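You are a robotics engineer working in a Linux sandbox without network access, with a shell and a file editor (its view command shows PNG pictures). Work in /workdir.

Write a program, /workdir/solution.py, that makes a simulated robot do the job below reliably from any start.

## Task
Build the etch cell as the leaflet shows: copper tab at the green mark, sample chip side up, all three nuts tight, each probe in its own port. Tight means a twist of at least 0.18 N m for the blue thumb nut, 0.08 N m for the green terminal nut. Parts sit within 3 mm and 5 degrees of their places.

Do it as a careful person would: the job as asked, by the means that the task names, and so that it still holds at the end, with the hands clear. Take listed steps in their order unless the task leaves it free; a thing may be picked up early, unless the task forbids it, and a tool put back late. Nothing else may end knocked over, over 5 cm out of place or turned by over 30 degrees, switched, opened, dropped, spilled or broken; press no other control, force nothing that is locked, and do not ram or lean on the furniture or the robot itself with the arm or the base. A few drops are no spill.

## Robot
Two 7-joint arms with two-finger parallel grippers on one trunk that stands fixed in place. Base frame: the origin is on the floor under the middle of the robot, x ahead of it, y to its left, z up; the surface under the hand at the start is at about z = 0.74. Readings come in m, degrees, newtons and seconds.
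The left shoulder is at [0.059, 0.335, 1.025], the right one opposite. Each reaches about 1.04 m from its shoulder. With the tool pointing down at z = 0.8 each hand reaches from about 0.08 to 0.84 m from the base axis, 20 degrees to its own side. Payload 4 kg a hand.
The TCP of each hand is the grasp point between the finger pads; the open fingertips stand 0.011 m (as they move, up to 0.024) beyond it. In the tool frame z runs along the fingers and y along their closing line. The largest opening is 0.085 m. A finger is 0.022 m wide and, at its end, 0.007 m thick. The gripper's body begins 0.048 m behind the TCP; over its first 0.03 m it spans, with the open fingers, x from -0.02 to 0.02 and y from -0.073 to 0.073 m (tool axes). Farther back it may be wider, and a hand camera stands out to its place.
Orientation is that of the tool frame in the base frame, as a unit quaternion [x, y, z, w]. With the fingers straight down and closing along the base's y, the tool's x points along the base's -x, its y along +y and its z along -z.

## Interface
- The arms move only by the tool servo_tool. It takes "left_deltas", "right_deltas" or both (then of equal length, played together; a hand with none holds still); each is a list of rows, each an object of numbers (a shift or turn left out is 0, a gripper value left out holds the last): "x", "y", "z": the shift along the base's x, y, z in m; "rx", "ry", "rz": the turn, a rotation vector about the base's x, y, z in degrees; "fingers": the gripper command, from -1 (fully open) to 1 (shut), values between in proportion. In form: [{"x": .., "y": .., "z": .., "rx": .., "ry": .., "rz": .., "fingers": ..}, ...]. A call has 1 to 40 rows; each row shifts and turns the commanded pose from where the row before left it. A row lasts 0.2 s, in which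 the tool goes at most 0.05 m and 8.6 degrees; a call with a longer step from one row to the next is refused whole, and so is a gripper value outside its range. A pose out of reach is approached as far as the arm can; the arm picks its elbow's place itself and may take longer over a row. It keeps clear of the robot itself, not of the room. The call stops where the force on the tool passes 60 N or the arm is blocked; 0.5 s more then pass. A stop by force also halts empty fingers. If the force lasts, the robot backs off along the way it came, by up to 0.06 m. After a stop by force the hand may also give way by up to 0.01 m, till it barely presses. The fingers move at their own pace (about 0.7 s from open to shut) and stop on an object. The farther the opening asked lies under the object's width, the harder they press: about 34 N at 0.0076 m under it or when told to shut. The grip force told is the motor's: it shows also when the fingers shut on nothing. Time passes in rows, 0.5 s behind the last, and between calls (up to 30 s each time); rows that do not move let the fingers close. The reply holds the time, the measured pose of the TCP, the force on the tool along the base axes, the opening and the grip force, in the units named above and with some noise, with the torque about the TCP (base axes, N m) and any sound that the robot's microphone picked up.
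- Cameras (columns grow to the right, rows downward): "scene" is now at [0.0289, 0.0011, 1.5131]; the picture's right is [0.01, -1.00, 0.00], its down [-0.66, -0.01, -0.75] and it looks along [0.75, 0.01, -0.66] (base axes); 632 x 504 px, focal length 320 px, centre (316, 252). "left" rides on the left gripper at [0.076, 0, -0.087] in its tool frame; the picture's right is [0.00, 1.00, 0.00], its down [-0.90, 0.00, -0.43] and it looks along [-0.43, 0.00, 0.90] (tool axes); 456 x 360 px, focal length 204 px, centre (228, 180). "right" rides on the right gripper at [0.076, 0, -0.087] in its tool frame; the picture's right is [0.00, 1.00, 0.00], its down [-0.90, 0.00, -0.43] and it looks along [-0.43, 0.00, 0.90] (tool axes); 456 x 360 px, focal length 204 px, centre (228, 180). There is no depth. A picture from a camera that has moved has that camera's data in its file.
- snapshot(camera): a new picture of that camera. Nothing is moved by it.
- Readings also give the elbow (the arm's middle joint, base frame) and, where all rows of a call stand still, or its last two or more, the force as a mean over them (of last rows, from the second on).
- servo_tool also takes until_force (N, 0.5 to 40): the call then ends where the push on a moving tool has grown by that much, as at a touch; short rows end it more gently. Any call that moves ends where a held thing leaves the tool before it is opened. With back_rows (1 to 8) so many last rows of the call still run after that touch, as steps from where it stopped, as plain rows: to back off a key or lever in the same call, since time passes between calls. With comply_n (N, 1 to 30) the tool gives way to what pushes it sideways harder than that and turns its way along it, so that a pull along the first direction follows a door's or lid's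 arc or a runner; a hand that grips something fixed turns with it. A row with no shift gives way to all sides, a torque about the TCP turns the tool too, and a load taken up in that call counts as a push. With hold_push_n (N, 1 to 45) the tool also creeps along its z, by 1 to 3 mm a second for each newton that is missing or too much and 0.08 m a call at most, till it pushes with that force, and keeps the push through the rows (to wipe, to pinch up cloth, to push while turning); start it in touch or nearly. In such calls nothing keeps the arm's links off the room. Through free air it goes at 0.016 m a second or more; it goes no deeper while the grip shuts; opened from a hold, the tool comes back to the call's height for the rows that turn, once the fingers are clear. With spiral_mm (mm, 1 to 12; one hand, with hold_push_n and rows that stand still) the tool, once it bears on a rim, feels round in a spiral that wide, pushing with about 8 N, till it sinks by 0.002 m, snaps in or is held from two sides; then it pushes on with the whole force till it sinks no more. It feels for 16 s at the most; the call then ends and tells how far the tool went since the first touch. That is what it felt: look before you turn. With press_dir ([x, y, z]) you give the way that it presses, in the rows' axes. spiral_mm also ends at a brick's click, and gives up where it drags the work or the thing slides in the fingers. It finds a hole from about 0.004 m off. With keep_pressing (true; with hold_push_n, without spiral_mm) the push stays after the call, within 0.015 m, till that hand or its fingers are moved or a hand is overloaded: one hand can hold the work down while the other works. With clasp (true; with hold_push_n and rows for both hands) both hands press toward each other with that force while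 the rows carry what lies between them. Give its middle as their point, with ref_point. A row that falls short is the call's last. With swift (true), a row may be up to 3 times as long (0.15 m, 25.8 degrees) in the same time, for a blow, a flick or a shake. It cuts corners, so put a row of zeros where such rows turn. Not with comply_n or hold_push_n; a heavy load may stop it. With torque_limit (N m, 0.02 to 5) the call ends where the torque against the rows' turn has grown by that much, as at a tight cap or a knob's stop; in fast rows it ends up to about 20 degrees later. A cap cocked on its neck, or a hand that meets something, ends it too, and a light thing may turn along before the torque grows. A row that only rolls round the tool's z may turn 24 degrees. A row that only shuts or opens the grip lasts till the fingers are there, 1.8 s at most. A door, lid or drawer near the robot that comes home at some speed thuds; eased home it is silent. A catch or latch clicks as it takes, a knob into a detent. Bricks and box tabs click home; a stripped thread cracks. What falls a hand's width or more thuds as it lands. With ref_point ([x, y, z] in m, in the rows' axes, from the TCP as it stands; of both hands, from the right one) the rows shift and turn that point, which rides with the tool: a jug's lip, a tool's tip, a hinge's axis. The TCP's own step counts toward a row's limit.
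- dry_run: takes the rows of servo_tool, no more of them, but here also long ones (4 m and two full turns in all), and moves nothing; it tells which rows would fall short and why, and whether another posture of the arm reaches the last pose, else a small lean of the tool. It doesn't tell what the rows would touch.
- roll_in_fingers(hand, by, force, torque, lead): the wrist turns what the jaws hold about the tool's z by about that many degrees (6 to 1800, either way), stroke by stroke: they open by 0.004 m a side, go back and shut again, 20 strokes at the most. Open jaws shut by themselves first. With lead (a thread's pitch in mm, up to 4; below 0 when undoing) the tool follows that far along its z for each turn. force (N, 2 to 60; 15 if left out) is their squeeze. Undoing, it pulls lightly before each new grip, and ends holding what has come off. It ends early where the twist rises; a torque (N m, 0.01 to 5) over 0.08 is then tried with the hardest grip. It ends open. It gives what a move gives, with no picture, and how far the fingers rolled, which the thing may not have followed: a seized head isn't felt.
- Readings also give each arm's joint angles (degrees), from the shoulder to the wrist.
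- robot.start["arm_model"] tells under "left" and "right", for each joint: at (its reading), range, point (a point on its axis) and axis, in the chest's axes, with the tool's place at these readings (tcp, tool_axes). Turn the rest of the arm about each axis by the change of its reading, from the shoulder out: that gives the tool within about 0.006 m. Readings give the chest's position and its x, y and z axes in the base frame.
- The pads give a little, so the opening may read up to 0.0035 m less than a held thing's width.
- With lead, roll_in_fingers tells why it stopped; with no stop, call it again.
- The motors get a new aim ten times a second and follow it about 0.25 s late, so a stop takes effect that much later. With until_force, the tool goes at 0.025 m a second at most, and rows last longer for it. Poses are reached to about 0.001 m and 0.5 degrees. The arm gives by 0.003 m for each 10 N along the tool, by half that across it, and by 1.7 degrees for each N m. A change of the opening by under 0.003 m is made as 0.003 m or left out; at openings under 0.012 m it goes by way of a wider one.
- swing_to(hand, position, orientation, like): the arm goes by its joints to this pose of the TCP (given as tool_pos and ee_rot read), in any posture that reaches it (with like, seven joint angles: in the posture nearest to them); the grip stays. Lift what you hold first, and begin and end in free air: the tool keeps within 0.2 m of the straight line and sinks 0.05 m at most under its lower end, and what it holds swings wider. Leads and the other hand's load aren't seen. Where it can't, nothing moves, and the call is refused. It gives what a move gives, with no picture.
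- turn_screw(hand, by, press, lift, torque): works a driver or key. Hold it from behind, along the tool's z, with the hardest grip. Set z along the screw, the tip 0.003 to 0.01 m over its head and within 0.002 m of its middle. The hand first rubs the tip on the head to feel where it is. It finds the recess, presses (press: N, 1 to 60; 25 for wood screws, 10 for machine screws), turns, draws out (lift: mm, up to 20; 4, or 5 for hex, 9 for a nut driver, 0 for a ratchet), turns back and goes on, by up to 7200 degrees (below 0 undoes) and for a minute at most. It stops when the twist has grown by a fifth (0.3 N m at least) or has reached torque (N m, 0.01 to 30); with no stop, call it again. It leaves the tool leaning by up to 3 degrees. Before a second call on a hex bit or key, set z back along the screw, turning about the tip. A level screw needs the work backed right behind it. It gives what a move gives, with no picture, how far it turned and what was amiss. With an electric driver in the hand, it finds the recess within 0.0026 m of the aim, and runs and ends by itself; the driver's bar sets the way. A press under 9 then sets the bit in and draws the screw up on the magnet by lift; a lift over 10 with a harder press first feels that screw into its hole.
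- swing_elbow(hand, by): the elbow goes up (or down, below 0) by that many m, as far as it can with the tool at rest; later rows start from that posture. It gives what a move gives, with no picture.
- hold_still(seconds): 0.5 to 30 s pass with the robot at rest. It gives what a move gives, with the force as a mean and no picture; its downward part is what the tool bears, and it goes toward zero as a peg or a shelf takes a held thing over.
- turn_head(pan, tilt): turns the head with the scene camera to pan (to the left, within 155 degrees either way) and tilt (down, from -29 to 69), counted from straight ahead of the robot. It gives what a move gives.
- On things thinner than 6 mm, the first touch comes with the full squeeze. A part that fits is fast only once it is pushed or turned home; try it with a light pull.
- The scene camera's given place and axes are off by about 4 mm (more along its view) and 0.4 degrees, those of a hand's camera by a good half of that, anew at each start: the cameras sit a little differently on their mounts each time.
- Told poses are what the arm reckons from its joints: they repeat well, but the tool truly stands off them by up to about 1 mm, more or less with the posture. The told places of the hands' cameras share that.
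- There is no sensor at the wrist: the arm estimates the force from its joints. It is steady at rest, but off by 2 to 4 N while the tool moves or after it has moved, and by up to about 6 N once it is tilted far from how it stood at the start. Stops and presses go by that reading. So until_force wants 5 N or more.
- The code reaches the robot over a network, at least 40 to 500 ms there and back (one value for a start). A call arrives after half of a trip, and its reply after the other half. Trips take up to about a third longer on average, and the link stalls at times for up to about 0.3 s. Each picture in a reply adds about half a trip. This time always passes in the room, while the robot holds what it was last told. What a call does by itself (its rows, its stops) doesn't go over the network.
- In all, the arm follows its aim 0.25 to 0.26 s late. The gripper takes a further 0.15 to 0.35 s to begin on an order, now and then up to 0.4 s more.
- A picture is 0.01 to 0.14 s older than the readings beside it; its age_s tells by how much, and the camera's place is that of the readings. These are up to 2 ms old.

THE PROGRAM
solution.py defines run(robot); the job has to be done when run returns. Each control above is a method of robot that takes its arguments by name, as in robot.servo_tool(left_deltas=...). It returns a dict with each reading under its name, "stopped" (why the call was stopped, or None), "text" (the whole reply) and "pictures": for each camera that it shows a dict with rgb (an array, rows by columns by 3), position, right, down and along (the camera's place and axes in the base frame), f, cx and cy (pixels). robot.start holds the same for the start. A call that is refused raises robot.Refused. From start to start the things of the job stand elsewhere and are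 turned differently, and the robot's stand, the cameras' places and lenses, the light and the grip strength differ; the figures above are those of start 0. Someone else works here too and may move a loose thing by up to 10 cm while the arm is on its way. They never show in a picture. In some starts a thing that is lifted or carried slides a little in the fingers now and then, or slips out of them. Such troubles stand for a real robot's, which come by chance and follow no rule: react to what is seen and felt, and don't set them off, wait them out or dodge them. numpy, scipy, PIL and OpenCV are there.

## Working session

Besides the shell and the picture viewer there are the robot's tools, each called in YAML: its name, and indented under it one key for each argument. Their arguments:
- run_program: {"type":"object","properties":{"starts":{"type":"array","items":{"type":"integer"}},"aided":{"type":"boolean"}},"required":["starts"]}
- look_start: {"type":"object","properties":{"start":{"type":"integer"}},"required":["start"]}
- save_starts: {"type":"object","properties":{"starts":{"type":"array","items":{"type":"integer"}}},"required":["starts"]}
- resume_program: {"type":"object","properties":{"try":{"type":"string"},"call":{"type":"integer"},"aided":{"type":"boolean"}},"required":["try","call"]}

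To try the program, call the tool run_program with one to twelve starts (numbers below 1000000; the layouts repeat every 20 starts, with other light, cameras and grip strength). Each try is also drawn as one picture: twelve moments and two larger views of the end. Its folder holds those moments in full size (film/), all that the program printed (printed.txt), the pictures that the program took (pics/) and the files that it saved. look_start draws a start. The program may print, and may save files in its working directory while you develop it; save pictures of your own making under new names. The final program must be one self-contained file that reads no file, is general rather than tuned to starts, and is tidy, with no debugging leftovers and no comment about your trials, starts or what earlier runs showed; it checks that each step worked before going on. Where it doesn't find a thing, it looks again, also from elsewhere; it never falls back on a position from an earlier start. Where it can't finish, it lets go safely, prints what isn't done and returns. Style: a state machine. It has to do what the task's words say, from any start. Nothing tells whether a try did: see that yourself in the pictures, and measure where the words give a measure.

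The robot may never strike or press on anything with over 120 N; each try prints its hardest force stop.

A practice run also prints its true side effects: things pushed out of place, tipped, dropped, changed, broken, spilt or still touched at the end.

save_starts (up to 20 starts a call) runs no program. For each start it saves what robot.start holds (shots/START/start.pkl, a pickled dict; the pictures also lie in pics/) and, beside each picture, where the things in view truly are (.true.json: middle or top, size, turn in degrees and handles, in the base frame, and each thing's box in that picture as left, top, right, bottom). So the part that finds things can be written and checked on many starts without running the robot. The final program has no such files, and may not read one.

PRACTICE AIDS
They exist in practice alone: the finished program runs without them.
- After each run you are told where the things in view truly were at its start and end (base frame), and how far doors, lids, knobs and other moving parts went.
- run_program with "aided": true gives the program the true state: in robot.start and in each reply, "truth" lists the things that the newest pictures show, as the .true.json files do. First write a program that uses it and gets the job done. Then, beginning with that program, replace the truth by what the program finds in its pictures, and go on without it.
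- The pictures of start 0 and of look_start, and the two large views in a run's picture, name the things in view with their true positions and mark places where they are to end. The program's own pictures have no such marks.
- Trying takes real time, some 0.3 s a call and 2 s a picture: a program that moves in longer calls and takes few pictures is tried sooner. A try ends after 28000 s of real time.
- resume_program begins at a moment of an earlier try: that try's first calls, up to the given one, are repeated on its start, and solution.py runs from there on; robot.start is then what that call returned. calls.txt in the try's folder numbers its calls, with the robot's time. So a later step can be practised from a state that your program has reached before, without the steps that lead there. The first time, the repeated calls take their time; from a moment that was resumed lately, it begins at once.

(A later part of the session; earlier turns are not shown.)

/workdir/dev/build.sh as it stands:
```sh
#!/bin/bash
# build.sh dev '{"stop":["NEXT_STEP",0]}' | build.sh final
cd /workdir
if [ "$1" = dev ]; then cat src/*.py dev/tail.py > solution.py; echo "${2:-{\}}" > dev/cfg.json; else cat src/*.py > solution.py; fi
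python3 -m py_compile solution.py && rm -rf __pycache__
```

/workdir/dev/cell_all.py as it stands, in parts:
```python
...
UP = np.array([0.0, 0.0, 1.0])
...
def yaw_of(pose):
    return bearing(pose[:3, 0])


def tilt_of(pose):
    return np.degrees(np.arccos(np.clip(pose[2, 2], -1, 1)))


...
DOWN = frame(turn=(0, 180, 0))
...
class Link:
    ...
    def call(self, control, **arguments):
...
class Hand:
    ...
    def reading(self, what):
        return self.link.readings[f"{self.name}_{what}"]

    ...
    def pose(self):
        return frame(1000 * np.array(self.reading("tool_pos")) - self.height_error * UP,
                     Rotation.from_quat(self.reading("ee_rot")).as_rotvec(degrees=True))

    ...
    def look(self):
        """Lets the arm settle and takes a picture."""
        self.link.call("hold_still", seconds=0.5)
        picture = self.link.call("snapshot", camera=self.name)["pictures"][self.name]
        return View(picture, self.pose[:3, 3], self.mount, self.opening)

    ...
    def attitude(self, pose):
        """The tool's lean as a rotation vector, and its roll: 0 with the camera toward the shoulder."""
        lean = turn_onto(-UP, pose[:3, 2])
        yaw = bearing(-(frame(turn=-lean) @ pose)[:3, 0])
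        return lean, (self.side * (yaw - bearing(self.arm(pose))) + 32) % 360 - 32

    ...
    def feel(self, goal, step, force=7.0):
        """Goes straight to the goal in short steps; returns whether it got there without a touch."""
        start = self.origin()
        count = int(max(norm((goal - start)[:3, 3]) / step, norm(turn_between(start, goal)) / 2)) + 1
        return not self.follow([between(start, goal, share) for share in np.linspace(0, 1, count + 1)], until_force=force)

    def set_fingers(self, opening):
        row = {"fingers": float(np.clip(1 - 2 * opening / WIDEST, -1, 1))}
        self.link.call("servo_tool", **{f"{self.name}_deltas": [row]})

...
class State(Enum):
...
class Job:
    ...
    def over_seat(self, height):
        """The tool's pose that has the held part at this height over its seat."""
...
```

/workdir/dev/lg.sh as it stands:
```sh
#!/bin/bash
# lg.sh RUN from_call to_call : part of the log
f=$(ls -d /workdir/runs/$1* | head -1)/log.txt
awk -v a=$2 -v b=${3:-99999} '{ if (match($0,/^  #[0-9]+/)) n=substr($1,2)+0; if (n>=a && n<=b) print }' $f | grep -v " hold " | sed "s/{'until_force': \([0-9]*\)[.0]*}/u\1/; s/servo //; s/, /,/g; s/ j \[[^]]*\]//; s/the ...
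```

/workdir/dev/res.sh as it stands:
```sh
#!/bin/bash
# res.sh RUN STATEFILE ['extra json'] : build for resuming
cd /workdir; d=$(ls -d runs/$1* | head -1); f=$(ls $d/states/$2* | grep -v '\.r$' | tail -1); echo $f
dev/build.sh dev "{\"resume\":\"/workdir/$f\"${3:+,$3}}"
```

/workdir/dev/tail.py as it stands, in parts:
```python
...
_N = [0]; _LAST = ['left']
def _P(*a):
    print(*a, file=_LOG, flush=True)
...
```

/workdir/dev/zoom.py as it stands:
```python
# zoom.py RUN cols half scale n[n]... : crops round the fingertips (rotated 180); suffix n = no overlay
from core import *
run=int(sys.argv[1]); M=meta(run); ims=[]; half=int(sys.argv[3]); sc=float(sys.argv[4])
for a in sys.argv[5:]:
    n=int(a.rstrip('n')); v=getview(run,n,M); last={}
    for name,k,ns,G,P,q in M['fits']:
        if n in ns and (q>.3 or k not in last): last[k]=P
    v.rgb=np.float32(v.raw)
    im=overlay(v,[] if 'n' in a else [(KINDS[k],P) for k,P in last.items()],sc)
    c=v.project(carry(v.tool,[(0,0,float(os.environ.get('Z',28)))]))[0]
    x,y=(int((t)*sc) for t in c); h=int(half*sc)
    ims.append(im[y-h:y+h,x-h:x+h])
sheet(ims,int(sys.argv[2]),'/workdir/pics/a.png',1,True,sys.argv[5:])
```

```bash
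cd /workdir && dev/lg.sh 013 265 400 150| grep -v "n1  pos\|dry\|CHOOSE\|NEXT" | cut -c1-140
```

```text
  #266 t483 r n24  pos [670.3,54.8,881.3] F [1.0,-2.9,2.0] open 22.0 gf 22 
    edge orange ring [268] q1.00 [669.4 50.4 855.2 y-99.8 t0.0] d(-0.00 0.01 0.00 | -0.0 -0.0 0.0)
    edge base [268] q1.00 [676.9 -36.9 739.6 y-85.0 t0.0] d(1.14 0.08 -0.43 | 0.0 0.0 0.0)
  #269 t488 r n8 u7 pos [670.3,52.4,849.7] F [1.5,1.1,1.0] open 22.0 gf 22 
    edge orange ring [271] q1.00 [669.6 48.4 823.8 y-99.8 t0.0] d(0.03 0.00 -0.00 | -0.0 0.0 0.0)
    edge base [271] q0.99 [677.1 -36.7 739.6 y-84.9 t0.0] d(-0.16 0.20 -0.42 | 0.0 0.0 0.0)
== INSERT orange ring call 271 real 17
  #272 t492 r n11 u7 pos [670.0,53.2,835.9] F [1.6,1.9,2.1] open 22.0 gf 22 
    edge orange ring [274] q1.00 [669.2 49.0 810.1 y-100.3 t0.1] d(-0.07 -0.00 0.01 | -0.0 0.0 -0.0)
  #275 t496 r n5 u9 pos [670.1,53.4,821.6] F [0.3,2.4,1.9] open 22.0 gf 22 
  #276 t498 r n3 u7 pos [669.9,53.3,819.8] F [0.2,2.8,3.0] open 22.0 gf 22 
  #278 t501 r n4 u7 pos [670.0,52.9,831.5] F [1.4,0.4,-1.6] open 31.6 gf 0 
== CHECK orange ring call 278 real 50
  #279 t503 r n3  pos [669.6,53.4,881.0] F [0.8,0.2,1.4] open 31.6 gf 0 
    edge base [282] q1.00 [676.9 -36.7 739.6 y-85.0 t0.0] d(0.02 -0.16 -0.45 | 0.0 0.0 -0.0)
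    round orange ring [282] q0.61 [669.3 48.9 793.2 y-99.7 t0.3] d(0.12 -0.09 0.63 | 0.1 0.3 -0.0)
PRINT orange ring: in place
== LOCATE orange ring call 282 real 55
  #284 t512 r n16  pos [619.8,-385.5,880.8] F [0.2,-0.6,0.2] open 85.2 gf 0 
  #287 t518 r n18  pos [607.3,-380.8,881.0] F [-0.7,0.9,1.2] open 85.2 gf 0 
    edge cell tray [286,289] q0.89 [644.4 -292.0 740.0 y-90.1 t0.0] d(-3.07 3.41 0.00 | 0.0 0.0 -0.0)
    any orange ring [289,286] q0.98 [611.5 -389.5 747.7 y0.0 t0.0] d(-0.26 -0.06 -0.31 | 0.0 0.0 0.0)
== PICK orange ring call 290 real 71
    plan right seat grip (-0.00 0.00 -24.74 | 0.0 0.0 0.0) take [611.5 -389.5 772.7 y-90.0 t0.0] leave [684.5 -122.4 817.3 y-85.0 t0.0]
  #292 t526 r n11  pos [611.5,-389.1,804.4] F [0.0,-0.4,1.2] open 31.6 gf 0 
    round orange ring [294] q0.95 [611.7 -389.1 748.0 y-90.0 t0.0] d(-0.39 0.17 0.00 | 0.0 0.0 0.0)
  #295 t530 r n7 u7 pos [611.8,-389.1,777.7] F [-0.1,0.1,1.5] open 31.6 gf 0 
  #296 t532 r n4 u7 pos [612.0,-389.7,773.0] F [0.3,-0.2,0.8] open 31.6 gf 0 
  #298 t536 r n7  pos [612.1,-389.2,828.9] F [1.7,-0.7,0.2] open 22.0 gf 22 
    edge orange ring [300] q1.00 [612.1 -388.8 802.8 y-90.0 t0.0] d(-0.14 0.01 -0.00 | -0.0 0.0 -0.0)
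== ALIGN orange ring call 300 real 92
  #301 t542 r n20  pos [684.1,-122.4,880.3] F [0.2,-0.9,2.5] open 22.0 gf 22 
    edge orange ring [303] q1.00 [684.3 -122.1 855.0 y-84.8 t0.3] d(-0.05 -0.03 -0.00 | -0.0 0.0 0.0)
    edge base [303] q1.00 [677.1 -35.8 739.4 y-85.0 t0.0] d(-0.89 0.21 -0.64 | 0.0 0.0 -0.0)
  #304 t547 r n8 u7 pos [683.9,-122.3,848.4] F [1.1,-0.6,0.9] open 22.0 gf 22 
    edge orange ring [306] q1.00 [684.1 -121.6 822.8 y-84.8 t0.3] d(0.03 -0.00 0.00 | 0.0 0.0 -0.0)
    edge base [306] q0.99 [676.8 -35.4 739.7 y-84.8 t0.0] d(-0.39 -0.28 -0.28 | 0.0 0.0 0.2)
== INSERT orange ring call 306 real 107
  #307 t552 r n11 u7 pos [684.2,-121.9,837.0] F [1.6,-1.2,1.0] open 22.0 gf 21 
    edge orange ring [309] q1.00 [684.1 -121.4 811.2 y-85.3 t0.2] d(-0.01 0.03 -0.00 | -0.0 0.0 -0.0)
  #310 t556 r n6 u9 pos [684.6,-122.0,821.8] F [1.3,-0.4,1.4] open 22.0 gf 22 
  #311 t558 r n4 u7 pos [684.5,-121.5,819.4] F [0.6,-0.3,1.4] open 22.0 gf 22 
  #313 t561 r n4 u7 pos [684.5,-121.7,832.4] F [0.1,0.6,-1.2] open 32.0 gf 0 
== CHECK orange ring call 313 real 126
  #314 t562 r n3  pos [684.1,-121.0,881.6] F [0.3,-1.3,0.1] open 32.0 gf 0 
    edge base [317] q1.00 [676.9 -35.9 739.4 y-84.9 t0.0] d(0.48 0.07 -0.57 | 0.0 0.0 -0.1)
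    round orange ring [317] q0.61 [684.6 -121.6 793.3 y-84.7 t0.4] d(0.08 0.11 0.84 | 0.1 0.4 -0.0)
PRINT orange ring: in place
== LOCATE blue thumb nut call 317 real 130
  #319 t570 r n13  pos [543.8,-317.3,881.0] F [4.6,2.3,0.8] open 85.2 gf 0 
  #322 t577 r n18  pos [529.0,-315.0,880.3] F [0.7,0.4,0.1] open 85.2 gf 0 
    edge cell tray [321,324] q0.66 [641.6 -292.1 740.0 y-90.0 t0.0] d(0.06 -2.82 0.00 | 0.0 0.0 0.1)
    any blue thumb nut [324,321] q0.97 [535.7 -323.3 747.0 y0.0 t0.0] d(-0.09 -0.11 -0.97 | 0.0 0.0 0.0)
== PICK blue thumb nut call 325 real 144
    plan right spot grip (-0.00 0.00 -28.38 | 0.0 0.0 0.0) take [535.7 -323.3 776.4 y-105.0 t0.0] leave [490.0 0.0 768.4 y-69.9 t0.0]
  #327 t586 r n15  pos [535.9,-323.2,808.2] F [1.2,1.2,2.7] open 36.4 gf 0 
    round blue thumb nut [329] q0.74 [535.3 -323.2 748.0 y-105.0 t0.0] d(0.01 -0.48 0.00 | 0.0 0.0 -0.0)
  #330 t590 r n7 u7 pos [535.7,-323.2,781.9] F [-0.7,1.7,2.4] open 36.4 gf 0 
  #331 t592 r n4 u7 pos [535.7,-323.1,777.6] F [-0.1,2.4,2.1] open 36.4 gf 0 
  #333 t596 r n7  pos [535.7,-323.3,832.9] F [1.0,1.2,0.3] open 26.0 gf 22 
    edge blue thumb nut [335] q1.00 [535.7 -323.1 802.7 y-104.9 t0.1] d(-0.43 0.03 -0.00 | -0.0 0.0 0.0)
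== SET_DOWN blue thumb nut call 335 real 164
  #336 t604 r n29  pos [489.8,-0.4,794.2] F [1.2,0.0,1.9] open 26.0 gf 22 
    edge blue thumb nut [338] q1.00 [490.1 -0.3 765.0 y-69.9 t0.1] d(0.01 0.01 0.00 | -0.0 -0.0 0.0)
  #339 t608 r n6 u7 pos [489.5,-0.4,772.7] F [-0.5,-0.3,2.9] open 26.0 gf 21 
  #340 t610 r n4 u7 pos [490.7,-0.2,769.6] F [-0.2,0.3,2.3] open 26.0 gf 22 
  #342 t613 r n4 u7 pos [490.5,-0.4,782.4] F [1.0,0.3,0.5] open 37.2 gf 0 
== LOCATE blue thumb nut call 342 real 186
  #343 t615 r n5  pos [490.7,-0.3,881.1] F [0.7,-0.2,-1.1] open 37.2 gf 0 
  #344 t620 swing r n0  pos [419.8,-519.8,979.8] F [2.7,2.2,1.5] open 37.2 gf 0 
  #346 t625 l n20  pos [493.6,-9.6,878.7] F [0.6,1.2,0.0] open 85.2 gf 0 
  #349 t632 l n18  pos [481.1,-2.5,879.1] F [0.1,1.0,-0.5] open 85.2 gf 0 
    any blue thumb nut [351,348] q0.96 [489.7 1.0 739.6 y0.0 t0.0] d(-0.94 1.10 -0.52 | 0.0 0.0 0.0)
== PICK blue thumb nut call 352 real 206
    plan left seat grip (-0.00 0.00 -28.38 | 0.0 0.0 0.0) take [489.7 1.0 768.4 y75.0 t0.0] leave [669.3 49.8 825.8 y80.1 t0.0]
  #354 t641 l n16  pos [489.6,1.4,798.5] F [0.4,1.2,-0.6] open 36.4 gf 0 
    round blue thumb nut [356] q0.93 [489.5 1.1 740.0 y75.0 t0.0] d(-0.03 0.20 0.00 | 0.0 0.0 0.0)
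  #357 t646 l n7 u7 pos [489.5,0.9,772.3] F [0.4,0.8,-1.4] open 36.4 gf 0 
  #358 t647 l n4 u7 pos [490.0,0.5,767.9] F [0.7,0.5,-0.3] open 36.8 gf 0 
  #360 t651 l n7  pos [490.4,0.9,823.6] F [1.5,0.3,-1.5] open 26.4 gf 22 
    edge blue thumb nut [362] q1.00 [490.6 1.1 795.3 y74.9 t0.2] d(0.15 -0.01 0.00 | 0.0 0.0 0.0)
== ALIGN blue thumb nut call 362 real 225
  #363 t657 l n16  pos [669.4,49.7,879.5] F [0.8,0.0,-1.4] open 26.4 gf 22 
    edge blue thumb nut [365] q1.00 [669.3 49.7 851.4 y79.9 t0.3] d(0.03 -0.03 0.00 | 0.0 0.0 -0.0)
    edge base [365] q1.00 [675.3 -35.7 739.8 y-85.1 t0.0] d(-0.36 -1.57 -0.17 | 0.0 0.0 -0.1)
  #366 t661 l n7 u7 pos [667.8,49.1,851.9] F [-0.5,1.0,-0.6] open 26.4 gf 22 
    edge blue thumb nut [368] q1.00 [668.5 49.8 824.7 y80.4 t0.1] d(0.04 0.02 0.00 | -0.0 0.0 -0.0)
    edge base [368] q1.00 [675.5 -35.8 739.9 y-85.1 t0.0] d(0.13 0.24 -0.11 | 0.0 0.0 -0.0)
== INSERT blue thumb nut call 368 real 238
  #369 t667 l n15 u7 pos [668.5,49.5,837.0] F [-0.1,1.3,1.9] open 26.4 gf 22 
== TIGHTEN blue thumb nut call 369 real 246
```

```bash
cd /workdir; cat > dev/p2.py <<'E'
def _t(self):
    hand=self.hand
    def st(tag): _P('   >>',tag,'nut bottom %.1f'%(hand.pose@self.held)[2,3] if self.held is not None else '', 'yaw %.1f tilt %.1f'%(yaw_of(hand.pose@DOWN),tilt_of(hand.pose@DOWN)), hand.reading('wrist_torque'))
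    hand.feel(self.over_seat(0),1); st('touch')
    hand.look()
    r=self.link.call('roll_in_fingers',hand=hand.name,by=360,lead=1.25,force=15); _P(r['text']); st('r1')
    hand.look()
    r=self.link.call('roll_in_fingers',hand=hand.name,by=720,lead=1.25,force=15,torque=0.25); st('r2')
    hand.look()
    return State.DONE
Job.tighten=_t
E
dev/res.sh 013 369_TIGHTEN '"patch":"/workdir/dev/p2.py"'
```

```text
runs/013_start2/states/369_TIGHTEN
```

resume_program:
  try: "013_start2"
  call: 369

```text
start 2: the program ran to its end; ended at 769 s after 9 calls; force stops 0; side effects: none; picture: runs/014_start2/film.png
truly, at the start (base frame, m): etch cell base middle [0.676, -0.035, 0.779], turned -85.0 degrees; copper contact plate middle [0.564, 0.269, 0.765], turned -90.0 degrees; beige sample plate middle [0.665, 0.269, 0.761], turned -90.0 degrees; purple chip sample middle [0.518, 0.189, 0.753], turned -90.0 degrees; black seal plate middle [0.743, 0.27, 0.758], turned -90.0 degrees; white cell body middle [0.685, -0.295, 0.775], turned -90.0 degrees; orange spacer ring middle [0.509, -0.259, 0.75], turned 151.0 degrees; orange spacer ring middle [0.611, -0.389, 0.75], turned 65.0 degrees; grey cell lid middle [0.595, -0.233, 0.756], turned -90.0 degrees; red counter electrode middle [0.762, -0.317, 0.787], turned -90.0 degrees; blue reference electrode middle [0.762, -0.229, 0.787], turned -90.0 degrees; black heat probe middle [0.762, -0.361, 0.787], turned -90.0 degrees; yellow gas tube middle [0.762, -0.273, 0.787], turned -90.0 degrees; blue thumb nut middle [0.535, -0.323, 0.756], turned 90.0 degrees; blue thumb nut middle [0.559, -0.39, 0.756], turned 135.0 degrees; green terminal nut middle [0.518, 0.349, 0.756], turned 90.0 degrees
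truly, at the end (base frame, m): etch cell base middle [0.676, -0.035, 0.779], turned -85.0 degrees; copper contact plate middle [0.652, -0.038, 0.77], turned -85.0 degrees; beige sample plate middle [0.676, -0.034, 0.771], turned -85.0 degrees; purple chip sample middle [0.676, -0.034, 0.771], turned -55.0 degrees; black seal plate middle [0.676, -0.035, 0.778], turned -85.0 degrees; white cell body middle [0.676, -0.035, 0.809], turned -85.0 degrees; orange spacer ring middle [0.669, 0.05, 0.796], turned -130.0 degrees; grey cell lid middle [0.595, -0.233, 0.756], turned -90.0 degrees; blue thumb nut middle [0.669, 0.05, 0.81], turned 148.0 degrees; blue thumb nut middle [0.559, -0.39, 0.756], turned 135.0 degrees; green terminal nut middle [0.518, 0.349, 0.756], turned 90.0 degrees; plate parts board middle [0.633, 0.269, 0.748], turned -90.0 degrees; etch cell leaflet middle [0.911, -0.046, 0.873], turned -87.0 degrees; probe parts board middle [0.64, -0.295, 0.767], turned -90.0 degrees
steps done 7 calls 378 real 278
```

```bash
cd /workdir; sed 's/, /,/g' runs/014_start2/log.txt | cut -c1-420; tail -10 runs/014_start2/calls.txt; cd dev; python3 zoom.py 14 3 50 3 372n 375n 378n
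```

```text
== TIGHTEN blue thumb nut call 369 real 0
  #370 t670 servo l n12 {'until_force': 7.0} pos [668.1,49.6,833.6] F [0.4,0.8,0.3] open 26.0 gf 21 j [15,64,-31,44,28,76,63] STOP stopped in row 11 (left hand): the force on the tool changed by as much as was asked; the commanded pose now l
   >> touch nut bottom 805.6 yaw 79.8 tilt 0.1 [-0.08,0.01,0.06]
  #371 hold [668.0,49.5,833.6] F [0.03,0.93,0.08]
  #373 t705 roll_ l n0 {'by': 360,'lead': 1.25,'force': 15} pos [667.8,50.3,832.4] F [1.9,0.9,-1.0] open 39.2 gf 0 j [17,62,-22,45,20,75,66] 
      fingers rolled: 360.0 | strokes: 4
time_s: 705.1
left_tool_pos: [0.6678,0.0503,0.8324]
left_ee_rot: [-0.641,0.768,-0.002,0.0]
left_contact_force: [1.9,0.9,-1.0]
left_mean force: [1.81,0.94,-1.03]
left_wrist_torque: [-0.07,0.27,0.01]
left_opening: 0.0392
left_grasp_force: 0.1
left_joint angles: [17.2,62.7,-22.9,45.2,20.9,75.0,66.5]
left_elbow: [0.4182,0.225,1.2201]
right_tool_pos: [0.4199,-0.52,0.9797]
right_ee_rot: [0.707,0.707,-0.001,-0.002]
right_contact_force: [2.1,1.8,1.4]
right_mean force: [2.09,1.76,1.39]
right_wrist_torque: [-0.4,0.31,0.09]
right_opening: 0.0372
right_grasp_force: 0.0
right_joint angles: [-65.9,26.9,-55.3,97.2,23.5,68.6,94.8]
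right_elbow: [0.128,-0.503,1.402]
chest position: [0.0,-0.0001,1.0248]
chest axes: [[1.0,0.0,0.0],[0.0,1.0,0.0],[0.0,0.0,1.0]]
head pan,tilt: [1.6,49.4]
fingers rolled: 360.0
strokes: 4
   >> r1 nut bottom 804.4 yaw 79.7 tilt 0.2 [-0.07,0.27,0.01]
  #374 hold [667.8,50.2,832.4] F [1.84,0.98,-1.03]
  #376 t767 roll_ l n0 {'by': 720,'lead': 1.25,'force': 15,'torque': 0.25} pos [668.0,50.6,829.6] F [1.2,1.4,-0.8] open 38.4 gf 0 j [18,61,-16,47,15,72,68] 
      fingers rolled: 720.0 | strokes: 6
   >> r2 nut bottom 801.6 yaw 80.0 tilt 1.0 [-0.19,0.2,-0.09]
  #377 hold [668.0,50.5,829.7] F [1.16,1.47,-0.8]
369 667.1 s servo_tool
370 670.3 s servo_tool
371 671.6 s hold_still
372 672.0 s snapshot
373 705.1 s roll_in_fingers
374 706.5 s hold_still
375 706.8 s snapshot
376 766.8 s roll_in_fingers
377 768.2 s hold_still
378 768.6 s snapshot
```

View /workdir/pics/a.png

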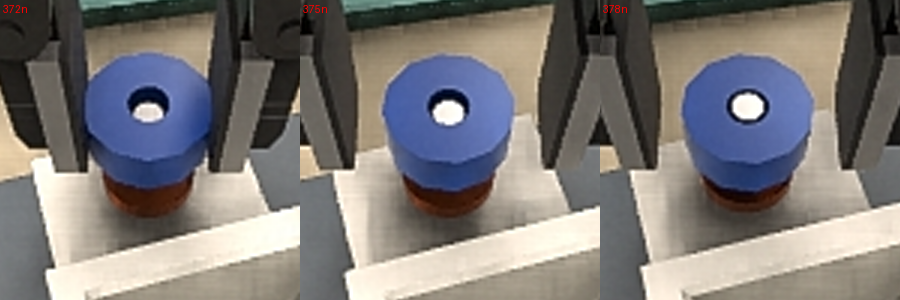

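```bash
cd /workdir; cat > dev/p2.py <<'E'
def _t(self):
    hand=self.hand; t0=_tm.time()
    def st(tag): _P('   >>',tag,'real %.0f'%(_tm.time()-t0),'z %.1f'%hand.pose[2,3], 'yaw %.1f tilt %.1f'%(yaw_of(hand.pose@DOWN),tilt_of(hand.pose@DOWN)), 'roll %.0f'%hand.attitude(hand.pose)[1], hand.reading('wrist_torque'))
    def roll(by,**k):
        n=int(abs(by)/23.9)+1; ax=-UP*by/n
        return self.link.call('servo_tool',left_deltas=[dict(rx=ax[0],ry=ax[1],rz=float(ax[2]))]*n,**k)
    hand.feel(self.over_seat(0),1); st('touch')
    r=roll(60,torque_limit=0.15); st('first')
    for i in range(11):
        self.link.call('servo_tool',left_deltas=[dict(fingers=1-2*34/85,z=-0.00083 if i else 0.0)])
        roll(-(260-hand.attitude(hand.pose)[1])); st('back')
        hand.set_fingers(24)
        r=roll(240,torque_limit=0.15); st('turn')
        if r['stopped']: _P(r['stopped']); break
    hand.look()
    r=self.link.call('roll_in_fingers',hand=hand.name,by=120,lead=1.25,force=15,torque=0.25); st('r2'); _P(r['stopped'])
    hand.look()
    return State.DONE
Job.tighten=_t
E
dev/res.sh 013 369_TIGHTEN '"patch":"/workdir/dev/p2.py"'
```

```text
runs/013_start2/states/369_TIGHTEN
```

resume_program:
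  try: "013_start2"
  call: 369

```text
start 2: the program ran to its end; ended at 699 s after 11 calls; force stops 0; side effects: none; picture: runs/015_start2/film.png
truly, at the start (base frame, m): etch cell base middle [0.676, -0.035, 0.779], turned -85.0 degrees; copper contact plate middle [0.564, 0.269, 0.765], turned -90.0 degrees; beige sample plate middle [0.665, 0.269, 0.761], turned -90.0 degrees; purple chip sample middle [0.518, 0.189, 0.753], turned -90.0 degrees; black seal plate middle [0.743, 0.27, 0.758], turned -90.0 degrees; white cell body middle [0.685, -0.295, 0.775], turned -90.0 degrees; orange spacer ring middle [0.509, -0.259, 0.75], turned 151.0 degrees; orange spacer ring middle [0.611, -0.389, 0.75], turned 65.0 degrees; grey cell lid middle [0.595, -0.233, 0.756], turned -90.0 degrees; red counter electrode middle [0.762, -0.317, 0.787], turned -90.0 degrees; blue reference electrode middle [0.762, -0.229, 0.787], turned -90.0 degrees; black heat probe middle [0.762, -0.361, 0.787], turned -90.0 degrees; yellow gas tube middle [0.762, -0.273, 0.787], turned -90.0 degrees; blue thumb nut middle [0.535, -0.323, 0.756], turned 90.0 degrees; blue thumb nut middle [0.559, -0.39, 0.756], turned 135.0 degrees; green terminal nut middle [0.518, 0.349, 0.756], turned 90.0 degrees
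truly, at the end (base frame, m): etch cell base middle [0.676, -0.035, 0.779], turned -85.0 degrees; copper contact plate middle [0.652, -0.038, 0.77], turned -85.0 degrees; beige sample plate middle [0.676, -0.034, 0.771], turned -85.0 degrees; purple chip sample middle [0.676, -0.034, 0.771], turned -55.0 degrees; black seal plate middle [0.676, -0.035, 0.778], turned -85.0 degrees; white cell body middle [0.676, -0.035, 0.809], turned -85.0 degrees; orange spacer ring middle [0.669, 0.05, 0.796], turned -130.0 degrees; grey cell lid middle [0.595, -0.233, 0.756], turned -90.0 degrees; blue thumb nut middle [0.669, 0.05, 0.812], turned -113.0 degrees; blue thumb nut middle [0.559, -0.39, 0.756], turned 135.0 degrees; green terminal nut middle [0.518, 0.349, 0.756], turned 90.0 degrees; plate parts board middle [0.633, 0.269, 0.748], turned -90.0 degrees; etch cell leaflet middle [0.911, -0.046, 0.873], turned -87.0 degrees; probe parts board middle [0.64, -0.295, 0.767], turned -90.0 degrees
steps done 7 calls 380 real 114
```

```bash
cd /workdir; sed 's/, /,/g; s/servo l//' runs/015_start2/log.txt | cut -c1-230
```

```text
== TIGHTEN blue thumb nut call 369 real 0
  #370 t670  n12 {'until_force': 7.0} pos [668.0,49.3,833.4] F [0.8,1.3,-0.3] open 26.0 gf 21 j [15,64,-31,44,28,76,63] STOP stopped in row 12 (left hand): the force on the tool changed by as much as was asked; the commanded pose 
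   >> touch real 18 z 834.3 yaw 79.7 tilt 0.0 roll 105 [-0.12,0.06,-0.02]
  #371 t672  n3 {'torque_limit': 0.15} pos [666.7,49.8,833.4] F [-2.6,1.9,0.1] open 25.2 gf 22 j [9,68,-53,44,49,81,115] 
   >> first real 28 z 834.3 yaw 19.9 tilt 0.2 roll 45 [-0.15,0.06,0.02]
  #372 t674  n1  pos [667.6,49.9,833.3] F [0.8,0.2,-0.1] open 34.4 gf 0 j [9,68,-53,44,48,81,115] 
  #373 t678  n10  pos [667.4,48.5,833.7] F [0.5,2.0,-1.2] open 34.4 gf 0 j [39,65,47,46,-43,81,-61] 
   >> back real 36 z 834.6 yaw -125.0 tilt 0.3 roll 260 [-0.2,0.09,-0.04]
  #374 t684  n1  pos [667.7,49.3,833.6] F [0.6,1.8,-0.7] open 26.0 gf 3 j [39,65,47,46,-42,81,-61] 
  #375 t686  n11 {'torque_limit': 0.15} pos [667.8,50.6,833.0] F [1.2,0.1,-1.0] open 25.6 gf 3 j [23,61,-3,44,3,74,-9] STOP stopped in row 4 (left hand): the torque grew by the amount asked; the commanded pose is now the measured 
   >> turn real 71 z 833.9 yaw 163.3 tilt 0.3 roll 188 [0.0,0.09,0.02]
stopped in row 4 (left hand): the torque grew by the amount asked; the commanded pose is now the measured one
  #376 hold [667.8,50.6,833.0] F [2.06,-0.21,-0.94]
  #378 t697 roll_ l n0 {'by': 120,'lead': 1.25,'force': 15,'torque': 0.25} pos [668.6,51.8,832.5] F [0.5,0.8,-0.6] open 39.2 gf 0 j [16,63,-25,44,23,76,102] 
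      fingers rolled: 120.0 | strokes: 2
   >> r2 real 113 z 833.4 yaw 43.3 tilt 0.3 roll 68 [-0.02,0.16,-0.02]
None
  #379 hold [668.6,51.8,832.5] F [0.5,0.81,-0.64]
```

```bash
cd /workdir; for d in runs/004_start2 runs/004_start7; do ls -l --time-style=full-iso $d | awk '{print $7,$9}' | sort | sed -n '2,4p;$p'; ls -l --time-style=full-iso $d/pics | awk '{print $7,$9}' | sort | sed -n '2p;$p'; done; nproc; uptime
```

```text
00:00:00.000000000 calls.txt
00:00:00.000000000 film.png
12:15:36.862091621 solution.py
12:18:04.213943828 film
00:00:00.000000000 000_left.json
00:00:00.000000000 131_scene.png
00:00:00.000000000 calls.txt
00:00:00.000000000 film.png
12:15:37.239718745 solution.py
12:18:17.313944233 film
00:00:00.000000000 000_left.json
00:00:00.000000000 132_scene.png
2
 14:09:41 up  2:07,  0 users,  load average: 0.00, 0.01, 0.00
```

```bash
cd /workdir; cat > dev/p2.py <<'E'
def _t(self):
    hand=self.hand; t0=_tm.time()
    def st(tag): _P('   >>',tag,'real %.0f'%(_tm.time()-t0),'z %.1f'%hand.pose[2,3], 'yaw %.1f tilt %.1f'%(yaw_of(hand.pose@DOWN),tilt_of(hand.pose@DOWN)), 'roll %.0f'%hand.attitude(hand.pose)[1], hand.reading('wrist_torque'))
    def roll(by,tq):
        r=self.link.call('roll_in_fingers',hand=hand.name,by=by,lead=1.25,force=15,torque=tq); st('roll'); _P({k:v for k,v in r.items() if not k.startswith(('left','right','chest','head','text','pictures'))})
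    roll(1800,.2); hand.look()
    for tq in (.2,.25,.3,.4,.6): roll(90,tq)
    hand.look()
    return State.DONE
Job.tighten=_t
_N[0]=378
E
dev/res.sh 013 369_TIGHTEN '"patch":"/workdir/dev/p2.py"'
```

```text
runs/013_start2/states/369_TIGHTEN
```

resume_program:
  try: "014_start2"
  call: 378

```text
start 2: the program ran to its end; ended at 930 s after 10 calls; force stops 0; side effects: none; picture: runs/016_start2/film.png
truly, at the start (base frame, m): etch cell base middle [0.676, -0.035, 0.779], turned -85.0 degrees; copper contact plate middle [0.564, 0.269, 0.765], turned -90.0 degrees; beige sample plate middle [0.665, 0.269, 0.761], turned -90.0 degrees; purple chip sample middle [0.518, 0.189, 0.753], turned -90.0 degrees; black seal plate middle [0.743, 0.27, 0.758], turned -90.0 degrees; white cell body middle [0.685, -0.295, 0.775], turned -90.0 degrees; orange spacer ring middle [0.509, -0.259, 0.75], turned 151.0 degrees; orange spacer ring middle [0.611, -0.389, 0.75], turned 65.0 degrees; grey cell lid middle [0.595, -0.233, 0.756], turned -90.0 degrees; red counter electrode middle [0.762, -0.317, 0.787], turned -90.0 degrees; blue reference electrode middle [0.762, -0.229, 0.787], turned -90.0 degrees; black heat probe middle [0.762, -0.361, 0.787], turned -90.0 degrees; yellow gas tube middle [0.762, -0.273, 0.787], turned -90.0 degrees; blue thumb nut middle [0.535, -0.323, 0.756], turned 90.0 degrees; blue thumb nut middle [0.559, -0.39, 0.756], turned 135.0 degrees; green terminal nut middle [0.518, 0.349, 0.756], turned 90.0 degrees
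truly, at the end (base frame, m): etch cell base middle [0.676, -0.035, 0.779], turned -85.0 degrees; copper contact plate middle [0.652, -0.038, 0.77], turned -85.0 degrees; beige sample plate middle [0.676, -0.034, 0.771], turned -85.0 degrees; white cell body middle [0.676, -0.035, 0.808], turned -85.0 degrees; orange spacer ring middle [0.669, 0.05, 0.795], turned -130.0 degrees; grey cell lid middle [0.595, -0.233, 0.756], turned -90.0 degrees; blue thumb nut middle [0.669, 0.05, 0.806], turned 112.0 degrees; blue thumb nut middle [0.559, -0.39, 0.756], turned 135.0 degrees; green terminal nut middle [0.518, 0.349, 0.756], turned 90.0 degrees; plate parts board middle [0.633, 0.269, 0.748], turned -90.0 degrees; etch cell leaflet middle [0.911, -0.046, 0.873], turned -87.0 degrees; probe parts board middle [0.64, -0.295, 0.767], turned -90.0 degrees
steps done 7 calls 388 real 513
```

```bash
cd /workdir; sed 's/, /,/g; s/servo l//' runs/016_start2/log.txt | cut -c1-330
```

```text
== TIGHTEN blue thumb nut call 378 real 0
  #379 t831 roll_ l n0 {'by': 1800,'lead': 1.25,'force': 15,'torque': 0.2} pos [667.9,50.6,826.4] F [0.5,1.4,-1.1] open 38.4 gf 0 j [13,64,-34,46,31,74,161] 
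      fingers rolled: 820.0 | strokes: 6
   >> roll real 205 z 827.3 yaw -19.6 tilt 1.1 roll 5 [-0.21,-0.07,-0.09]
{'stopped': None,'time_s': 831.2,'fingers rolled': 820.0,'strokes': 6}
  #380 hold [667.9,50.6,826.4] F [0.47,1.33,-1.1]
  #382 t854 roll_ l n0 {'by': 90,'lead': 1.25,'force': 15,'torque': 0.2} pos [668.7,51.1,826.0] F [-0.4,2.0,-0.7] open 38.0 gf 0 j [14,63,-28,47,25,73,133] 
      fingers rolled: 90.0 | strokes: 2
   >> roll real 271 z 826.9 yaw 10.3 tilt 1.2 roll 35 [-0.34,-0.07,-0.1]
{'stopped': None,'time_s': 854.1,'fingers rolled': 90.0,'strokes': 2}
  #383 t869 roll_ l n0 {'by': 90,'lead': 1.25,'force': 15,'torque': 0.25} pos [668.2,51.1,825.8] F [0.3,1.3,-0.8] open 40.4 gf 0 j [13,64,-33,47,30,74,161] 
      fingers rolled: 90.0 | strokes: 2
   >> roll real 328 z 826.7 yaw -19.7 tilt 1.1 roll 5 [-0.16,0.01,-0.06]
{'stopped': None,'time_s': 869.1,'fingers rolled': 90.0,'strokes': 2}
  #384 t899 roll_ l n0 {'by': 90,'lead': 1.25,'force': 15,'torque': 0.3} pos [667.6,50.2,826.0] F [0.4,1.4,-0.7] open 38.4 gf 0 j [17,62,-19,47,17,72,93] STOP the twist at the wrist rose to the torque asked for
      fingers rolled: 60.0 | strokes: 3
   >> roll real 428 z 826.9 yaw 54.6 tilt 1.0 roll 79 [-0.17,0.01,-0.09]
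{'stopped': 'the twist at the wrist rose to the torque asked for','time_s': 899.2,'fingers rolled': 60.0,'strokes': 3}
  #385 t912 roll_ l n0 {'by': 90,'lead': 1.25,'force': 15,'torque': 0.4} pos [667.6,50.3,826.0] F [0.5,0.2,-1.2] open 38.4 gf 0 j [17,62,-21,46,19,73,103] STOP the twist at the wrist rose to the torque asked for
      fingers rolled: 2.0 | strokes: 2
   >> roll real 466 z 826.9 yaw 43.3 tilt 0.8 roll 68 [-0.01,0.04,-0.02]
{'stopped': 'the twist at the wrist rose to the torque asked for','time_s': 911.5,'fingers rolled': 2.0,'strokes': 2}
  #386 t928 roll_ l n0 {'by': 90,'lead': 1.25,'force': 15,'torque': 0.6} pos [666.7,50.7,826.0] F [0.6,0.3,-1.5] open 38.8 gf 0 j [15,63,-26,46,24,74,131] 
      fingers rolled: 90.0 | strokes: 2
   >> roll real 511 z 826.9 yaw 13.2 tilt 0.4 roll 38 [0.01,0.13,0.04]
{'stopped': None,'time_s': 927.5,'fingers rolled': 90.0,'strokes': 2}
  #387 hold [666.6,50.7,826.0] F [0.55,0.41,-1.54]
```

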